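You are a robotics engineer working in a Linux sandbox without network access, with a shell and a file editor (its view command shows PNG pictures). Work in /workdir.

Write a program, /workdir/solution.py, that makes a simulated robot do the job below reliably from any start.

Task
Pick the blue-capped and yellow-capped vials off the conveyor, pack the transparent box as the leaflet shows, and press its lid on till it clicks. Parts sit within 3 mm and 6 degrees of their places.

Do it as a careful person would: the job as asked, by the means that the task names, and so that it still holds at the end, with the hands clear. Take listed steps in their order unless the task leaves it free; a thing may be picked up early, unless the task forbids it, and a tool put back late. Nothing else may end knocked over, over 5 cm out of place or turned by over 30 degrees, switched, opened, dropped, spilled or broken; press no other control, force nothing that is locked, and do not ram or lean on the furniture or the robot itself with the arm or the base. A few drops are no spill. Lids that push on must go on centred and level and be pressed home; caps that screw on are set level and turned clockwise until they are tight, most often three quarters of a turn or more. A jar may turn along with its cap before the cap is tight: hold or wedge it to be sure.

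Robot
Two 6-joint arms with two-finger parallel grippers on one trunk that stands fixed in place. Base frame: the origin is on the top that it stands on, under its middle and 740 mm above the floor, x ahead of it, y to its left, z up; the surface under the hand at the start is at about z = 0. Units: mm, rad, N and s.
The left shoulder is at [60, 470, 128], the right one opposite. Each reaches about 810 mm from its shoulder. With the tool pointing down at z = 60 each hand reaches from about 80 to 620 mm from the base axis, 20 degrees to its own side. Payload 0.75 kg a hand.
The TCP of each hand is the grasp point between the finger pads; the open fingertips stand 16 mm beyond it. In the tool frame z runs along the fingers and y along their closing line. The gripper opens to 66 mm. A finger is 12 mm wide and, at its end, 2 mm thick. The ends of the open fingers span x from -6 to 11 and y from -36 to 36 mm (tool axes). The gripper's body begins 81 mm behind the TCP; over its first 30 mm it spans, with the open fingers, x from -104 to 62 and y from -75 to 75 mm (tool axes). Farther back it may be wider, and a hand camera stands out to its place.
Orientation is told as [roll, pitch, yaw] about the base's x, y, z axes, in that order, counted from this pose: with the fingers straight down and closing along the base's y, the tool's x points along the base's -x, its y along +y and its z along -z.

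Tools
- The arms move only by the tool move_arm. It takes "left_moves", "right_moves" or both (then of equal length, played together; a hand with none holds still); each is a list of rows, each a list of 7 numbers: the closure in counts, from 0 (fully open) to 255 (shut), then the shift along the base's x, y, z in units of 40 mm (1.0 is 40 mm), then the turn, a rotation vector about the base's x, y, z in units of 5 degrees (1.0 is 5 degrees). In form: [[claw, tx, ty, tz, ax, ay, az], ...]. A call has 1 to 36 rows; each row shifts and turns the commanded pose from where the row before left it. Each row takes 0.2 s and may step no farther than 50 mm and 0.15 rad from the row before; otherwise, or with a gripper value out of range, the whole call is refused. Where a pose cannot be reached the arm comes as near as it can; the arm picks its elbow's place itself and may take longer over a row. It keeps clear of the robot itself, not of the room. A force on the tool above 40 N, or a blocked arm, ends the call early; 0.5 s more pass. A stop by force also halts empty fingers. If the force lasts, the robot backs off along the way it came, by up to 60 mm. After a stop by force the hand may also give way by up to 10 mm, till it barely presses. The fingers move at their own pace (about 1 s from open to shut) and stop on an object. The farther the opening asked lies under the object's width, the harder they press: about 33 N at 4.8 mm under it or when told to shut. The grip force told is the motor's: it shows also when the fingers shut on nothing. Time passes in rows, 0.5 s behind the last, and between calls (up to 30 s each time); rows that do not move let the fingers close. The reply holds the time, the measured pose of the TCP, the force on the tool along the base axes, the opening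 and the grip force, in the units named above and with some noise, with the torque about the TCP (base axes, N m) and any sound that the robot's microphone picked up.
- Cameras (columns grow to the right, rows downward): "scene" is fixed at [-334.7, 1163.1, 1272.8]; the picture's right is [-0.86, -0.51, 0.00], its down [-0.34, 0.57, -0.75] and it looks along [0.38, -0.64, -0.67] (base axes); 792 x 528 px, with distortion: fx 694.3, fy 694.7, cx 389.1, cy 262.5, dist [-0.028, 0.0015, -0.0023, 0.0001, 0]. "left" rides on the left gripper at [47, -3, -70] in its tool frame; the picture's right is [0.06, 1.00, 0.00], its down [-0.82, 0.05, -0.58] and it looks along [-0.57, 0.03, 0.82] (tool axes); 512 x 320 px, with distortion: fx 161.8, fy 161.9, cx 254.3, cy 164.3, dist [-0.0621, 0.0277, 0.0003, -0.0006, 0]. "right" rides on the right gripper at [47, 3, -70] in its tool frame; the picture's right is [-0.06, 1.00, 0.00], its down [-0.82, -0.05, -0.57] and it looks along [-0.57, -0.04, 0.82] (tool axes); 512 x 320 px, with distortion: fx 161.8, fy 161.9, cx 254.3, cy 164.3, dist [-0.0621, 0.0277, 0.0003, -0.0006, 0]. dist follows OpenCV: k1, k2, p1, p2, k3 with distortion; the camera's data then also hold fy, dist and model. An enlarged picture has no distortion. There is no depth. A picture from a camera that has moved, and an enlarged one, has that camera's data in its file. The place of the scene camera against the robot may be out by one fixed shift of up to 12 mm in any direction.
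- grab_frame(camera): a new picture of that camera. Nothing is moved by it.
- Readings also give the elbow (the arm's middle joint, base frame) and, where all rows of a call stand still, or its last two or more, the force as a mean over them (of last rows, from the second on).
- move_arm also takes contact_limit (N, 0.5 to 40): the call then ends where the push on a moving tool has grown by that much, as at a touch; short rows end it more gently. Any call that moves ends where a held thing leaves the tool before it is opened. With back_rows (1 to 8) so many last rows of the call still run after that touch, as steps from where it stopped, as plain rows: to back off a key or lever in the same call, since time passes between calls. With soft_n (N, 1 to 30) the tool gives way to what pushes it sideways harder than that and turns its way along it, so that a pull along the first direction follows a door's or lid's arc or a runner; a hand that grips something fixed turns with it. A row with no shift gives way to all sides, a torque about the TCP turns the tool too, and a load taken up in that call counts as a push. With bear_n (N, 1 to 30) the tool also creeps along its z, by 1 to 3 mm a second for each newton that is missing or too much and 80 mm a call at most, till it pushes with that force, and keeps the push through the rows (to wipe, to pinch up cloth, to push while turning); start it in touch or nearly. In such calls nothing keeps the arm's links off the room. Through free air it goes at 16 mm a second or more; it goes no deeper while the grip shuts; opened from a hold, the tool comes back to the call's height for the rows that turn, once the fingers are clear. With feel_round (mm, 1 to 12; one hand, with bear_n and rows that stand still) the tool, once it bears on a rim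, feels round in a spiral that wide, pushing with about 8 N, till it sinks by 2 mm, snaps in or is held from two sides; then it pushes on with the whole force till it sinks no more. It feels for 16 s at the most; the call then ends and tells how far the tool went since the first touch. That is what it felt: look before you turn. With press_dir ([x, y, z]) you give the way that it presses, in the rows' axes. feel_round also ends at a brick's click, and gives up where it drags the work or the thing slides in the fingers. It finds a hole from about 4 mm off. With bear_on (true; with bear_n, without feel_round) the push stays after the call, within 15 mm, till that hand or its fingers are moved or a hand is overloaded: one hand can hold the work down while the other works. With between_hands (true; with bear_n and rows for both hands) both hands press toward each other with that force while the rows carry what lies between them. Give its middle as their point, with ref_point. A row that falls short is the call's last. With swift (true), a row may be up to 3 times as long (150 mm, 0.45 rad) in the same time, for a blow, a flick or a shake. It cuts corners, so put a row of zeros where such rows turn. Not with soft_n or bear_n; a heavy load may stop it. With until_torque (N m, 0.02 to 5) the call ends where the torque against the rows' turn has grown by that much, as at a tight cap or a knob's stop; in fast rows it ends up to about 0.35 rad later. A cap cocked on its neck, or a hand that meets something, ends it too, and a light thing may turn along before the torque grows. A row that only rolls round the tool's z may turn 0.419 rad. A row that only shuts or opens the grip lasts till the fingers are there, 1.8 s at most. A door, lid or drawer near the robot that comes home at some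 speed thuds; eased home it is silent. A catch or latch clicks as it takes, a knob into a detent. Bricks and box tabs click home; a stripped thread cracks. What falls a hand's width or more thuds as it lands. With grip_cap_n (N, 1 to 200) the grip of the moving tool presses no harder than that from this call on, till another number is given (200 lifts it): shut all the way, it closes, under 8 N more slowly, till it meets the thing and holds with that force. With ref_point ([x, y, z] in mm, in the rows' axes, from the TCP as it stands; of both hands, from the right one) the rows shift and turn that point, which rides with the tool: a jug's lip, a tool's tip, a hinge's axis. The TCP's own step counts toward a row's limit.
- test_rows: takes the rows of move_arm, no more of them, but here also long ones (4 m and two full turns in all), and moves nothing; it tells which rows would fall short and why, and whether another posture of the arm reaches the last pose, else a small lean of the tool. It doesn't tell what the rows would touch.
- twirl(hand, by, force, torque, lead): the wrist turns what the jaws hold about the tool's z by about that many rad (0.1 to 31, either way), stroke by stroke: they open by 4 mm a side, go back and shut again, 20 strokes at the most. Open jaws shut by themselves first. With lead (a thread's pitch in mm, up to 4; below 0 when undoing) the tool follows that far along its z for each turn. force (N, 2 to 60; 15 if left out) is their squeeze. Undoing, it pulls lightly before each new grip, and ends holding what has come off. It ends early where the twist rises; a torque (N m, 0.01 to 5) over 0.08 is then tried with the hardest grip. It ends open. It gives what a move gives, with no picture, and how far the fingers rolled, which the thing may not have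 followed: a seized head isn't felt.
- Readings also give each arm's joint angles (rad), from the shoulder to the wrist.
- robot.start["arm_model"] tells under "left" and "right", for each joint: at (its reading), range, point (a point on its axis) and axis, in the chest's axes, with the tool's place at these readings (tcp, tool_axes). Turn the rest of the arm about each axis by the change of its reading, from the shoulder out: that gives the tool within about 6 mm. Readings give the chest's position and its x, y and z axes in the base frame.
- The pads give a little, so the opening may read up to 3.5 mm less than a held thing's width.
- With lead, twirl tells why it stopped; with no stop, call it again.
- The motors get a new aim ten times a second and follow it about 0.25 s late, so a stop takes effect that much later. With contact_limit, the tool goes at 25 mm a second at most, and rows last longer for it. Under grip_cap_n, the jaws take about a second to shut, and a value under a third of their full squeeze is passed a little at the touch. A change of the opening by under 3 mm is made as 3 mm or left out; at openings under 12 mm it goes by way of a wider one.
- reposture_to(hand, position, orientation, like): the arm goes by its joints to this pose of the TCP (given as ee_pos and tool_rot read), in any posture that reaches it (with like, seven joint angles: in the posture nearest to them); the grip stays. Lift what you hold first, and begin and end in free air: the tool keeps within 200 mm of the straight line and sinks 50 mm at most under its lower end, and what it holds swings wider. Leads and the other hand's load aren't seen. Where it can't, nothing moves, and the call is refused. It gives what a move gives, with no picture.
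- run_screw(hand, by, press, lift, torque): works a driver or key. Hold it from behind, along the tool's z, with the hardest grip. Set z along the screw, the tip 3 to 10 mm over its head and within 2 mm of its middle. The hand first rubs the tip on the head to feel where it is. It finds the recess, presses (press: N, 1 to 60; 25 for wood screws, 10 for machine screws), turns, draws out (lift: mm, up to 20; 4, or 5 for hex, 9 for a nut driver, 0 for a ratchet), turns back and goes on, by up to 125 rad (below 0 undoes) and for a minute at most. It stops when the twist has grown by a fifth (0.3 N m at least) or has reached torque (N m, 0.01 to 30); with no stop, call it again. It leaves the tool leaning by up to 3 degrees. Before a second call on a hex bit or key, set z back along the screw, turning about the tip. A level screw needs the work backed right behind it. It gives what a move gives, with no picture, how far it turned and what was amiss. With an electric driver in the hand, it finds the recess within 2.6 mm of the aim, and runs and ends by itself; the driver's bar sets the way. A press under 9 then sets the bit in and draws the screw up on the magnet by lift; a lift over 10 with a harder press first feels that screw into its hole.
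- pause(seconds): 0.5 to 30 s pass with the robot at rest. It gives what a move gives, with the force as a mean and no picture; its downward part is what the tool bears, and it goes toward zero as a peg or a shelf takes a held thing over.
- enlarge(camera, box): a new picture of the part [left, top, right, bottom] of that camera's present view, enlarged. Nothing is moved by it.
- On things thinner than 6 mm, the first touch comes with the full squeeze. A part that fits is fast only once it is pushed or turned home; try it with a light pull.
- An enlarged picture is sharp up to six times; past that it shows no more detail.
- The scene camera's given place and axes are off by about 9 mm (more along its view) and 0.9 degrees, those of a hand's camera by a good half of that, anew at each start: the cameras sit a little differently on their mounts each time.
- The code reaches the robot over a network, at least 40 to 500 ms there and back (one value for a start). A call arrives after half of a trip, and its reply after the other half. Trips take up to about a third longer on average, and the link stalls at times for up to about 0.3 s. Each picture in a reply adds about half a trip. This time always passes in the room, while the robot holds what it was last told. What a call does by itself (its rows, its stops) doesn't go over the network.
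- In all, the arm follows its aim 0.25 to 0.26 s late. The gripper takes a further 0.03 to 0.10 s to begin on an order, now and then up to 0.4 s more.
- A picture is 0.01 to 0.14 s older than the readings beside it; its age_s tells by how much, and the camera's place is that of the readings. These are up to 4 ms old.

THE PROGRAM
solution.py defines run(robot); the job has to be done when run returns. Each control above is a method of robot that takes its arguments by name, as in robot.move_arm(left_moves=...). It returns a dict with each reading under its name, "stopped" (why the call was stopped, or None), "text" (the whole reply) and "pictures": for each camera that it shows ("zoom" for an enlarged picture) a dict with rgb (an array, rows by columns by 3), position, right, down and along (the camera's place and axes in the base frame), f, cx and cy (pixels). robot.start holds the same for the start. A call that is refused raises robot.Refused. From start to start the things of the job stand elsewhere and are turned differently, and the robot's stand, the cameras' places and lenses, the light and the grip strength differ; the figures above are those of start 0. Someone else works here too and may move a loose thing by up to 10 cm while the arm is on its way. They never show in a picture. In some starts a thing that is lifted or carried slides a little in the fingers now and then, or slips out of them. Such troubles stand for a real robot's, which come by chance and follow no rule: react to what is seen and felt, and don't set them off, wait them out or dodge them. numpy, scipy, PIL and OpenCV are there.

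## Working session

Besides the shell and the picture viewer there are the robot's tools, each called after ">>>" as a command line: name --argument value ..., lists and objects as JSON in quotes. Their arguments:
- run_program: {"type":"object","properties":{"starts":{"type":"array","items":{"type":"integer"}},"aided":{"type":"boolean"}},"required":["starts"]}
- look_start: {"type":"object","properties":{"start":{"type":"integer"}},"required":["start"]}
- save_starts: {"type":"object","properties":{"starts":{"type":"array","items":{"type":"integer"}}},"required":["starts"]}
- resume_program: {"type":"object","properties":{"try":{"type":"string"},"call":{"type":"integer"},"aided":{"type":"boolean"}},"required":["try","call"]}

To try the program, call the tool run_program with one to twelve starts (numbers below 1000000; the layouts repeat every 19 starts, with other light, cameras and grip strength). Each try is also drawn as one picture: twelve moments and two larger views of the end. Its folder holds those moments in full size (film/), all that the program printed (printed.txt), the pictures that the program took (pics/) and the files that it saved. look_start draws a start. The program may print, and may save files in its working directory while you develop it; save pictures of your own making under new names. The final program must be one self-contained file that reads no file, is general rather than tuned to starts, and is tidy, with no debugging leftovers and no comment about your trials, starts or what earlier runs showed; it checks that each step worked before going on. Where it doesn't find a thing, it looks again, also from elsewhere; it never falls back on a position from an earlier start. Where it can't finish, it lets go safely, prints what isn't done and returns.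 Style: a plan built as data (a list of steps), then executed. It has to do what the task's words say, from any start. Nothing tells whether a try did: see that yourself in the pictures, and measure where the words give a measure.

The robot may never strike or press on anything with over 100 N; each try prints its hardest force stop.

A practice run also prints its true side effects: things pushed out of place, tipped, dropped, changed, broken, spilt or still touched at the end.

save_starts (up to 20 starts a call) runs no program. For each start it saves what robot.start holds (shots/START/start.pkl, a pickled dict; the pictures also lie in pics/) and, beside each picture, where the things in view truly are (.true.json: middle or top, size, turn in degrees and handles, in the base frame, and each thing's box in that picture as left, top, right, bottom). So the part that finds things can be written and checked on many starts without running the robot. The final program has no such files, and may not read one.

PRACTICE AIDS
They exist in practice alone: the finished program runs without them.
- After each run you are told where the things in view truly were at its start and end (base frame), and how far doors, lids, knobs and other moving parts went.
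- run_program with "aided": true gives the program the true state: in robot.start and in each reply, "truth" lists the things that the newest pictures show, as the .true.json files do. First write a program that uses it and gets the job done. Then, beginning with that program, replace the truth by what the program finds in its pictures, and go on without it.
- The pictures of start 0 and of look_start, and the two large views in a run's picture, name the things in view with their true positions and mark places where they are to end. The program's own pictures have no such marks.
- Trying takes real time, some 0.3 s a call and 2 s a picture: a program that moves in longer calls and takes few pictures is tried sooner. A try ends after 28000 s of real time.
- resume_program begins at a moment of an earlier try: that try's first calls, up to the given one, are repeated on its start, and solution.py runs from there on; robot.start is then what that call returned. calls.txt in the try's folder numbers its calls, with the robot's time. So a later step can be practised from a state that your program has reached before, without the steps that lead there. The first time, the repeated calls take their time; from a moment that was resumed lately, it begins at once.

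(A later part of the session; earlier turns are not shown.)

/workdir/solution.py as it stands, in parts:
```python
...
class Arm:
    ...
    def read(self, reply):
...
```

```bash
cd /workdir && cat src/60_hands.py
```

```text
# ---------------------------------------------------------------- picking up and seating

LEANS = np.arange(0, 41, 5) * DEG
HOVER = 26.0                    # from this height the fingers are clear of a part, and a part of what is round it


def posts_of(things):
    return [Post(thing.pose, thing.kind.width / 2 + 0.7, thing.kind.height + (-0.3 if thing.kind is INSERT else 0.5))
            for thing in things if thing.kind not in (BOX, LID)]


class Hands:
    """Takes parts up and seats them, measuring as it goes."""

    def __init__(self, bench):
        self.bench = bench
        self.origin = None                      # where the load last stood
        self.tried = []                         # the tool's poses in the grasps made since the last success

    def cost(self, arm, poses, opening, but=None, spare=SPARE):
        """For each tool pose, how awkward and how cramped it is."""
        cost = lifting_strain(arm, poses, spare)
        reached = np.isfinite(cost)
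        room = self.bench.room(poses[reached], hand_points(opening), self.bench.obstacles(but))
        cost[reached] += np.where(room > -1.5, (np.maximum(6 - room, 0) / 2) ** 2, np.inf)
        return cost

    @staticmethod
    def hover(thing, poses, height):
        """The tool poses from which these are approached: straight above or, for a small thing on the
        table, which may stand against the conveyor or under the stand's ledge, back along the fingers."""
        if isinstance(thing.kind, Round) and thing.place[2] < BELT / 2:
            return poses @ frame(-Z * height * 1.15)
        return shifted(poses, Z * height)

    def choose_grasp(self, arm, thing, seat):
        """The cost of the best grasp that also serves at the seat, and that grasp in the thing's frame."""
        kind = thing.kind
        grasps = np.array([[[astride(yaw, lean, *grip) for yaw in kind.yaws] for lean in LEANS] for grip in kind.grips])
        poses, opening = thing.pose @ grasps, kind.width + kind.margin
        taking = np.max([self.cost(arm, self.hover(thing, poses, height), opening, thing) for height in (0, HOVER)], 0)
        for pose in self.tried:
            taking += 4 * np.exp(-norm((poses - pose)[..., :3, :] * [2, 2, 2, 0.03]).sum(-1) ** 2 / 4)
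        seating = self.cost(arm, seat @ grasps, kind.width + 5, thing)
        steps = [round(turned / (2 * np.pi) * len(kind.yaws)) for turned in kind.turns]
        seating = np.min([np.roll(seating, step, 2) for step in steps], 0)
        leaning, rank = ((LEANS[:, None] - kind.lean) / (15 * DEG)) ** 2, np.arange(len(grasps))[:, None, None]
        cost = taking + seating + leaning + 0.7 * rank
        return cost.min(), grasps[np.unravel_index(np.argmin(cost), cost.shape)]

    def choose_arm(self, thing, seat):
        """The arm, and its grasp, that take a thing to its seat with the most ease."""
        options = [(*self.choose_grasp(arm, thing, seat), arm) for arm in self.bench.arms if arm.calibrated]
        cost, grasp, arm = min(options, key=lambda option: option[0])
        if np.isinf(cost):
            raise Trouble(f'there is no way to grip the {thing.kind.name}')
        return arm, grasp

    def choose_turn(self, arm, seat, held):
        """The seat, turned so that the hand has the most ease with a thing that it holds like this."""
        seats = np.array([seat @ flat(0, 0, 0, turned) for turned in held.kind.turns])
        cost = self.cost(arm, seats @ inv(held.pose), held.kind.width + 5, spare=0.0)
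        if np.isinf(cost.min()):
            raise Trouble(f'the {held.kind.name} cannot be seated as it is held')
        return seats[np.argmin(cost)]

    def measure(self, arm, thing):
        """A close look at a thing; gives its pose, or None if it is not about where it should be."""
        kind = thing.kind
        view = self.bench.look(arm, carry(thing.pose, Z * kind.height * 0.7), kind.zoom)
        posts = posts_of(other for other in self.bench.things if other is not thing)
        found = kind.refine(view, thing.pose, posts, 7)
        if not kind.trusts(found):
            found = next(iter(kind.locate(view, thing.place, 12, thing.place[2], posts)), None)
        if found is None or norm(found.pose[:2, 3] - thing.place[:2]) > 15:
            return None
        return kind.turned_like(found.pose, thing.pose)

    def pick(self, arm, thing, grasp):
        bench, kind = self.bench, thing.kind
        above = kind.height - min(kind.grips)[0] + 6
        arm.set_opening(kind.width + kind.margin)
        self.tried.append(thing.pose @ grasp)
        bench.go(arm, self.hover(thing, thing.pose @ grasp, above + 10), 20)
        pose = self.measure(arm, thing)
        if pose is None:
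            raise Trouble(f'the {kind.name} is no longer where it was')
        thing.pose = level(pose)
        goal = thing.pose @ grasp
        arm.move(self.hover(thing, goal, above), goal, pace=8.0)
        for allowed in (1.5, 3):
            if norm(gap(arm.tool, goal)[:3]) > allowed:
                arm.nudge(goal, PINCH[:3, 3])
        if norm(gap(arm.tool, goal)[:3]) > 4:
            raise Trouble(f'the fingers do not get down round the {kind.name}')
        arm.grip(0)
        if not kind.width - 5 < arm.width < kind.width + 2:
            raise Trouble(f'the fingers have not closed on the {kind.name}')
        bench.things.remove(thing)
        held = inv(arm.tool) @ thing.pose
        across = carry(held, Z * (inv(thing.pose) @ arm.tool @ PINCH)[2, 3])[1]
        arm.load = Thing(kind, shifted(held, -Y * across))
        self.origin = thing.pose
        if isinstance(kind, Round):
            arm.move(self.hover(thing, arm.tool, HOVER), pace=8.0)
            self.origin = flat(*(arm.tool @ arm.load.pose)[:2, 3], thing.place[2])
        else:
            self.draw_out(arm)
        bench.rise(arm)
        self.check_load(arm)

    def draw_out(self, arm):
        """Slides a wide load, barely lifted, out from under the shoulder or the conveyor."""
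        start, hull, blocks = self.origin, arm.load.kind.hull + Z * 20, self.bench.obstacles()
        if clearance(carry(start, hull), blocks).min() > 12:
            return
        moves = np.array([(x, y, yaw * DEG) for x, y, _ in ring(0, 70, 10) for yaw in range(-40, 41, 10)])
        ways = np.array([[frame((x, y, 0)) @ start @ flat(0, 0, 0, yaw) for x, y, yaw in np.linspace(0 * move, move, 4)]
                         for move in moves])
        points = carry(ways, hull)
        rooms = np.array([clearance(points, [block]).min(-1) for block in blocks])
        cost = (norm(moves * [1, 1, 100]) + 15 * np.maximum(12 - rooms[..., -1].min(0), 0)
                + 30 * (np.minimum(rooms[..., 0], 6) - rooms.min(-1)).clip(0).sum(0))
        cost[np.isinf(strain(arm, ways[:, -1] @ inv(arm.load.pose), SPARE))] += 1000
        way = ways[np.argmin(cost)]
        arm.move(*(shifted(pose @ inv(arm.load.pose), Z * 2) for pose in way[[0, -1]]), pace=8.0, touching=True)
        self.origin = way[-1]

    def look_at_load(self, arm):
        kind = arm.load.kind
        return self.bench.look(arm, carry(arm.tool @ arm.load.pose, Z * kind.height * 0.3), kind.zoom)

    @staticmethod
    def measure_load(view, posts=()):
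        """Finds how the load lies in the fingers, in which it may have slid, swung and spun; None if it cannot."""
        arm, kind = view.arm, view.arm.load.kind
        if arm.width < kind.width - 8:
            raise Trouble(f'the {kind.name} has slipped out of the fingers')
        pinch = arm.tool @ PINCH
        best = fit(view, kind.outline, arm.tool @ arm.load.pose, (0.6, 0.6, 0.6, 0.4, 1, 1), [3, 2, 2], pinch, posts)
        if best.share > 0.8 and best.count >= kind.least / 3:
            return best
        spins = range(-16, 17, 8) if kind is INSERT else [0]
        slips = [(slide, swing, spin) for slide in (0, 7) for swing in range(-48, 49, 6) for spin in spins]
        for slide, swing, spin in sorted(slips, key=lambda slip: norm(np.array(slip))):
            slipped = pinch @ twist([0, 0, slide, 0, swing * DEG, 0]) @ inv(PINCH)
            guess = slipped @ arm.load.pose @ flat(0, 0, 0, spin * DEG)
            found = fit(view, kind.outline, guess, (3, 1.5, 3, 1.5, 4, 4), reaches(view, guess, 4), pinch, posts)
            best = found if found.count * found.share > 1.15 * best.count * best.share else best
            if kind.trusts(best) and best.share > 0.88:
                break
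        return best if kind.trusts(best) else None

    def check_load(self, arm):
        """Measures the load in free air, if need be against other backgrounds; gives the picture."""
        for _ in range(3):
            view = self.look_at_load(arm)
            found = self.measure_load(view)
            if found:
                arm.load.pose = inv(arm.tool) @ found.pose
                return view
            arm.pull_up(20)
        raise Trouble(f'the {arm.load.kind.name} cannot be made out in the fingers')

    def inspect(self, arm, holder):
        """Measures the load and, where the picture shows it, the insert that is to hold it; gives the holder's pose."""
        view = self.check_load(arm)
        if holder.kind is INSERT:
            load = Thing(arm.load.kind, arm.tool @ arm.load.pose)
            posts = posts_of([load, *self.bench.things])
            guess, pivot = shove(view, INSERT.openings, holder.pose, 7, posts), flat(*load.place[:2], BOX.floor)
            found = fit(view, INSERT.openings, guess, (1.5, 1.5, 1, 0.3, 0.3, 0.7), [3, 2, 2], pivot, posts)
            if found.share > 0.5 and found.count > 15:
                return found.pose
        return holder.pose

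    def sinks(self, arm, holder, seat, height):
        """Whether the load stands upright at no more than this height over its seat."""
        if (arm.tool @ arm.load.pose)[2, 3] > seat[2, 3] + height:
            return False
        found = self.measure_load(self.look_at_load(arm), posts_of([holder]))
        if not found or found.pose[2, 3] > seat[2, 3] + height or tilt(found.pose) > arm.load.kind.cant:
            return False
        arm.load.pose = inv(arm.tool) @ found.pose
        return True

    def seat(self, arm, holder, spot):
        """Lowers the load to a pose given in the holder's frame; gives that pose as last seen."""
        load, kind, holder = arm.load, arm.load.kind, Thing(holder.kind, holder.pose)

        def lower(height, touching=False):
            arm.nudge(shifted(holder.pose @ spot, Z * height) @ inv(load.pose), load.place, touching=touching)

        def offset():
            return gap(holder.pose @ spot, arm.tool @ load.pose)

        for _ in range(6):
            spot = inv(holder.pose) @ self.choose_turn(arm, holder.pose @ spot, load)
            self.bench.go(arm, shifted(holder.pose @ spot, Z * (kind.sink + 24)) @ inv(load.pose), 20)
            holder.pose = self.inspect(arm, holder)
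            if norm(offset()[3:5]) > 5 * DEG:
                continue
            lower(kind.sink + 11)
            holder.pose = self.inspect(arm, holder)
            for height in (6, 4.5, 3):
                lower(kind.sink + height)
                if norm(offset()[:2]) < 0.7:
                    break
            lower(max(kind.sink - 9, 1), True)
            if not self.sinks(arm, holder, holder.pose @ spot, kind.sink - kind.bite):
                continue
            for _ in range(6):
                if offset()[2] > 2.5 or norm(offset()[:2]) > kind.play:
                    lower(0.5, True)
            if self.sinks(arm, holder, holder.pose @ spot, kind.drop):
                return holder.pose @ spot
        raise Trouble(f'the {kind.name} does not go in')

    @staticmethod
    def press_home(arm):
        """Bears straight down, ever harder, till something clicks, and eases off; tells whether it did."""
        def bear(force):
            arm.send(np.zeros((15, 6)), bear_n=force, press_dir=[0, 0, -1])

        clicked = False
        for force in (12, 19, 24, 29):
            if not clicked:
                bear(force)
                clicked = 'snap' in arm.heard or 'click' in arm.heard
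        bear(2)
        arm.lead = np.zeros(6)
        return clicked

    def release(self, arm):
        arm.grip(arm.load.kind.width + 5)
        arm.load = None
        self.bench.rise(arm)

    def put_back(self, arm):
        """Stands the load where it came from or, failing that, on whatever lies below it."""
        try:
            place = self.choose_turn(arm, self.origin, arm.load)
            self.bench.go(arm, shifted(place @ inv(arm.load.pose), Z * 30), 20)
            found = self.measure_load(self.look_at_load(arm))
            if found and tilt(found.pose) < 15 * DEG:
                arm.load.pose = inv(arm.tool) @ found.pose
            for _ in range(2):
                arm.nudge(place @ inv(arm.load.pose), arm.load.place, touching=True)
        except Trouble:
            arm.send([np.r_[-Z * 5, 0, 0, 0]] * int((arm.tool @ arm.load.pose)[2, 3] / 5 + 1), contact_limit=28)
        self.release(arm)
```

```bash
cd /workdir && cat src/70_job.py src/90_plan.py; cat mk.sh
```

```text
# ---------------------------------------------------------------- the steps of the job

BOSS = len(INSERT.holes)                        # the desiccant's place is numbered after the holes
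SPOTS = [*(frame(hole + Z * (INSERT.slab - Vial.sink)) for hole in INSERT.holes),
         frame(Z * (INSERT.height - DESICCANT.sink))]

# A search covers the whole table; it begins on the side where the station lays that part out.
FIRST_LOOK = {INSERT: (200, 300), BOX: (235, 0), DESICCANT: (200, -100), LID: (200, -300)}
# The ways to go along the conveyor, taken in turn while a vial is missing: number of views, distance, inward yaw.
SURVEYS = [(4, 240, 10 * DEG), (7, 180, 45 * DEG), (8, 180, -25 * DEG)]


class Job:
    """The steps, each of which checks its result and raises Trouble if it has not worked."""

    def __init__(self, robot):
        self.bench = Bench(robot)
        self.hands = Hands(self.bench)
        self.insert = None
        self.packed = {}                        # by the number of its place
        self.search_from = dict(FIRST_LOOK)
        self.misses = 0                         # searches in a row that have found nothing

    def known(self, kind):
        return [thing for thing in self.bench.things if thing.kind is kind and thing not in self.packed.values()]

    def note(self, kind, pose, floor):
        """Keeps a thing that has been seen, in place of what was believed to stand there."""
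        thing = Thing(kind, flat(*pose[:2, 3], floor, heading(pose)))
        for other in self.known(kind):
            if kind not in VIALS or norm(other.place - thing.place) < 18:
                self.bench.things.remove(other)
        self.bench.things.append(thing)
        self.search_from[kind] = thing.place[:2]
        return thing

    def find(self, kind, distance=300.0):
        """A thing that stands on the table; if it is not known, it is sought outward from where it was last seen.
        A search that follows a vain one looks from other and more places."""
        def plausible(pose):
            sight = np.linspace(carry(pose, Z * kind.height), view.pose[:3, 3], 20)
            return (bench.free(carry(pose, Z * 12), [] if kind is INSERT else bench.obstacles()) > 0
                    and bench.free(sight, []).min() > -8)

        bench = self.bench
        for thing in self.known(kind):
            return thing
        aside, covered = (100 * spokes(self.misses * 120 * DEG), 130) if self.misses else (0, 190)
        unseen = patch(300, 600, 40) + [300, 0, kind.height / 2]
        unseen = unseen[bench.free(unseen, bench.obstacles()) > 0]
        unseen = unseen[np.argsort(norm((unseen - aside)[:, :2] - self.search_from.get(kind, (300, 0))))]
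        while len(unseen):
            place, unseen = unseen[0], unseen[1:]
            arm = bench.nearest(place, [arm for arm in bench.arms if arm.calibrated])
            if not bench.face(arm, place, distance):
                continue
            view = bench.look(arm)
            for pose in bench.make_out(view, kind, place, 200, 0.0, plausible):
                self.misses = 0
                return self.note(kind, pose, 0.0)
            sights = unseen + np.array([0.1, 0.2, 0.3])[:, None, None] * (view.pose[:3, 3] - unseen)
            seen = view.shows(carry(inv(view.pose), unseen[:, None] + kind.hull)).mean(1) > 0.8
            seen &= (bench.free(sights, bench.obstacles()) > 0).all(0) & (norm(unseen - place) < covered)
            unseen = unseen[~seen]
        self.misses += 1
        raise Trouble(f'the {kind.name} is nowhere to be seen')

    def find_insert(self):
        for arm in self.bench.arms[::-1]:
            self.bench.park(arm)
        insert = self.find(INSERT, 330.0)
        self.bench.calibrate(self.bench.nearest(insert.place), insert)

    def find_box(self):
        bench = self.bench
        arm, box = next(arm for arm in bench.arms if arm.calibrated), self.find(BOX, 400.0)
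        middle = box.place + Z * BOX.height / 2
        for yaw in (0, -60, 60):
            view = bench.survey(arm, middle, 270, arm.bearing(middle) + yaw * DEG)
            for found in BOX.locate(view, box.place, 15)[:1]:
                bench.calibration.learn(view, box, found)
                break
            else:
                raise Trouble('the box is not where it seemed to be')
        bench.box = box

    def transfer(self, thing, holder, spot):
        """Picks a thing up and lowers it to its spot in the holder; gives the arm, still holding it, and the seat."""
        bench = self.bench
        arm, grasp = self.hands.choose_arm(thing, holder.pose @ spot)
        if holder.kind is BOX:          # the load will hide the box, so it is measured first from that very posture
            seat = self.hands.choose_turn(arm, holder.pose @ spot, Thing(thing.kind, inv(grasp)))
            arm.set_opening(FULL_OPENING)
            bench.go(arm, shifted(seat @ grasp, Z * (thing.kind.sink + 12)), 20)
            found = fit(bench.look(arm), BOX.mouth, holder.pose, (3, 3, 1.5, 0.3, 0.3, 1), [6, 3, 2, 2], holder.pose)
            if found.share > 0.6:
                holder = Thing(BOX, found.pose)
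        self.hands.pick(arm, thing, grasp)
        return arm, self.hands.seat(arm, holder, spot)

    def pack_insert(self):
        bench = self.bench
        arm, seat = self.transfer(self.find(INSERT), bench.box, frame(Z * BOX.floor))
        self.hands.release(arm)
        insert = self.note(INSERT, seat, BOX.floor)
        for yaw in (-45, 45):
            view = bench.survey(arm, insert.place + Z * INSERT.slab, 230, arm.bearing(insert.place) + yaw * DEG)
            found = next(iter(INSERT.locate(view, insert.place, 20, BOX.floor)), None)
            if found is None or norm(found.pose[:3, 3] - seat[:3, 3]) > 6 or tilt(found.pose) > 2.5 * DEG:
                raise Trouble('the insert does not lie on the floor of the box')
            bench.calibration.learn(view, insert, found)
        self.insert = insert

    def calibrate_other_arm(self):
        for arm in self.bench.arms:
            if not arm.calibrated:
                self.bench.calibrate(arm, self.insert)

    def survey_conveyor(self, count, distance, yaw):
        def on_belt(pose):
            return abs(carry(inv(bench.station), pose[:3, 3])[0] - CONVEYOR) < 20

        bench = self.bench
        for y in np.linspace(380, -380, count):
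            place = carry(bench.station, (CONVEYOR, y, BELT + Vial.height))
            arm = bench.nearest(place)
            view = bench.survey(arm, place, distance, -arm.sign * yaw)
            for kind in VIALS:
                for pose in bench.make_out(view, kind, place, 0.75 * distance, BELT, on_belt):
                    self.note(kind, pose, BELT)

    def pair(self, vials, holes):
        """The vial and the hole to do next: the hardest pair of the matching that is easiest in all."""
        grasps = np.array([[astride(yaw, lean, *Vial.grips[0]) for yaw in ROUND] for lean in LEANS])
        costs = []
        for arm in self.bench.arms:
            taking = np.array([lifting_strain(arm, vial.pose @ grasps).min(1) for vial in vials])
            seating = np.array([lifting_strain(arm, self.insert.pose @ SPOTS[hole] @ grasps).min(1) for hole in holes])
            costs.append((taking[:, None] + seating + ((LEANS - Vial.lean) / (15 * DEG)) ** 2).min(2))
        costs = np.minimum(np.min(costs, 0), 100) ** 2
        vial, hole = max(zip(*linear_sum_assignment(costs)), key=lambda pair: costs[pair])
        return vials[vial], holes[hole]

    def confirm(self, arm, thing):
        """Checks that a thing which has been let go stands in its seat, if need be from other sides."""
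        for yaw in (None, -50, 0, 50):
            if yaw is not None:
                self.bench.face(arm, thing.place + Z * thing.kind.height, 160, arm.bearing(thing.place) + yaw * DEG)
            pose = self.hands.measure(arm, thing)
            if pose is not None and np.abs(pose[:3, 3] - thing.place).max() < 5:
                return
        raise Trouble(f'the {thing.kind.name} does not stand in its place')

    def pack(self, thing, number):
        arm, seat = self.transfer(thing, self.insert, SPOTS[number])
        self.hands.release(arm)
        self.confirm(arm, Thing(thing.kind, seat))
        self.packed[number] = Thing(thing.kind, self.insert.pose @ SPOTS[number])
        self.bench.things.append(self.packed[number])

    def pack_vial(self, kind, holes):
        for survey in SURVEYS:
            if len(self.known(YELLOW)) + len(self.known(BLUE)) + len(self.packed) < len(INSERT.holes):
                self.survey_conveyor(*survey)
        holes = [hole for hole in holes if hole not in self.packed]
        self.pack(*self.pair(self.known(kind) or [self.find(kind)], holes))

    def pack_desiccant(self):
        self.pack(self.find(DESICCANT), BOSS)

    def close_lid(self):
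        bench = self.bench
        for arm in bench.arms:
            arm.heard = ''
        arm, seat = self.transfer(self.find(LID), bench.box, frame(Z * (BOX.height - LID.sink)))
        if not self.hands.press_home(arm):
            raise Trouble('the lid does not click')
        bench.things.append(Thing(LID, seat))
        self.hands.release(arm)

    def stand_clear(self):
        for arm in self.bench.arms:
            arm.set_opening(FULL_OPENING)
            if arm not in self.bench.parked:
                self.bench.park(arm)

    def recover(self):
        """Empties the hands, raises them, and forgets where the things that are still to be packed were."""
        bench = self.bench
        for arm in bench.arms:
            if arm.load and arm.width < arm.load.kind.width - 8:
                self.search_from[arm.load.kind] = arm.tool[:2, 3]
                arm.load = None
            if arm.load:
                self.hands.put_back(arm)
            elif arm not in bench.parked:
                arm.grip(max(arm.width + 6, 30))
                bench.rise(arm)
        bench.things = [thing for thing in (bench.box, self.insert, *self.packed.values(), *self.known(RED)) if thing]


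# ---------------------------------------------------------------- the plan

Step = namedtuple('Step', 'title action arguments', defaults=[()])
MIDDLE_ROW, OUTER_ROWS = range(4), range(4, 12)
PLAN = [
    Step('find the insert and calibrate the arm beside it', Job.find_insert),
    Step('find the box', Job.find_box),
    Step('put the insert into the box', Job.pack_insert),
    Step('calibrate the other arm', Job.calibrate_other_arm),
    *(Step(f'put yellow-capped vial {number + 1} into the middle row', Job.pack_vial, (YELLOW, MIDDLE_ROW))
      for number in range(len(MIDDLE_ROW))),
    *(Step(f'put blue-capped vial {number + 1} into an outer row', Job.pack_vial, (BLUE, OUTER_ROWS))
      for number in range(len(OUTER_ROWS))),
    Step('put the desiccant into the middle of the insert', Job.pack_desiccant),
    Step('press the lid on till it clicks', Job.close_lid),
    Step('take the hands clear', Job.stand_clear),
]
TRIES = 8


def attempt(job, step, troubled=False):
    """Does a step, starting afresh after any trouble; tells whether it is done."""
    job.hands.tried.clear()
    for _ in range(TRIES):
        try:
            if troubled:
                job.recover()
            step.action(job, *step.arguments)
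            return True
        except (Trouble, job.bench.robot.Refused) as trouble:
            print(f'{step.title}: {trouble}')
            troubled = True
    return False


def run(robot):
    job = Job(robot)
    for index, step in enumerate(PLAN):
        if not attempt(job, step):
            attempt(job, PLAN[-1], troubled=True)
            print('Not done:', '; '.join(step.title for step in PLAN[index:-1] or [step]))
            return
#!/bin/bash
# mk.sh [extra dev file]: development build with the recorder
cat src/*.py $1 dev/hook.py > solution.py
```

```bash
cd /workdir && cat src/*.py > solution.py && python -c "import ast;ast.parse(open('solution.py').read());import solution;print(len(solution.PLAN))" && grep -nE "open\(|pickle|truth|import |print\(" solution.py && cp solution.py old/final_candidate_1.py && md5sum solution.py && (python -m pyflakes solution.py 2>/dev/null || true)
```

```text
19
8:from collections import namedtuple
9:from dataclasses import dataclass
11:import cv2
12:import numpy as np
13:from scipy.ndimage import map_coordinates
14:from scipy.optimize import least_squares, linear_sum_assignment
15:from scipy.spatial.transform import Rotation
1592:            print(f'{step.title}: {trouble}')
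1602:            print('Not done:', '; '.join(step.title for step in PLAN[index:-1] or [step]))
115b836f17918a5acb81896859b6603d  solution.py
```

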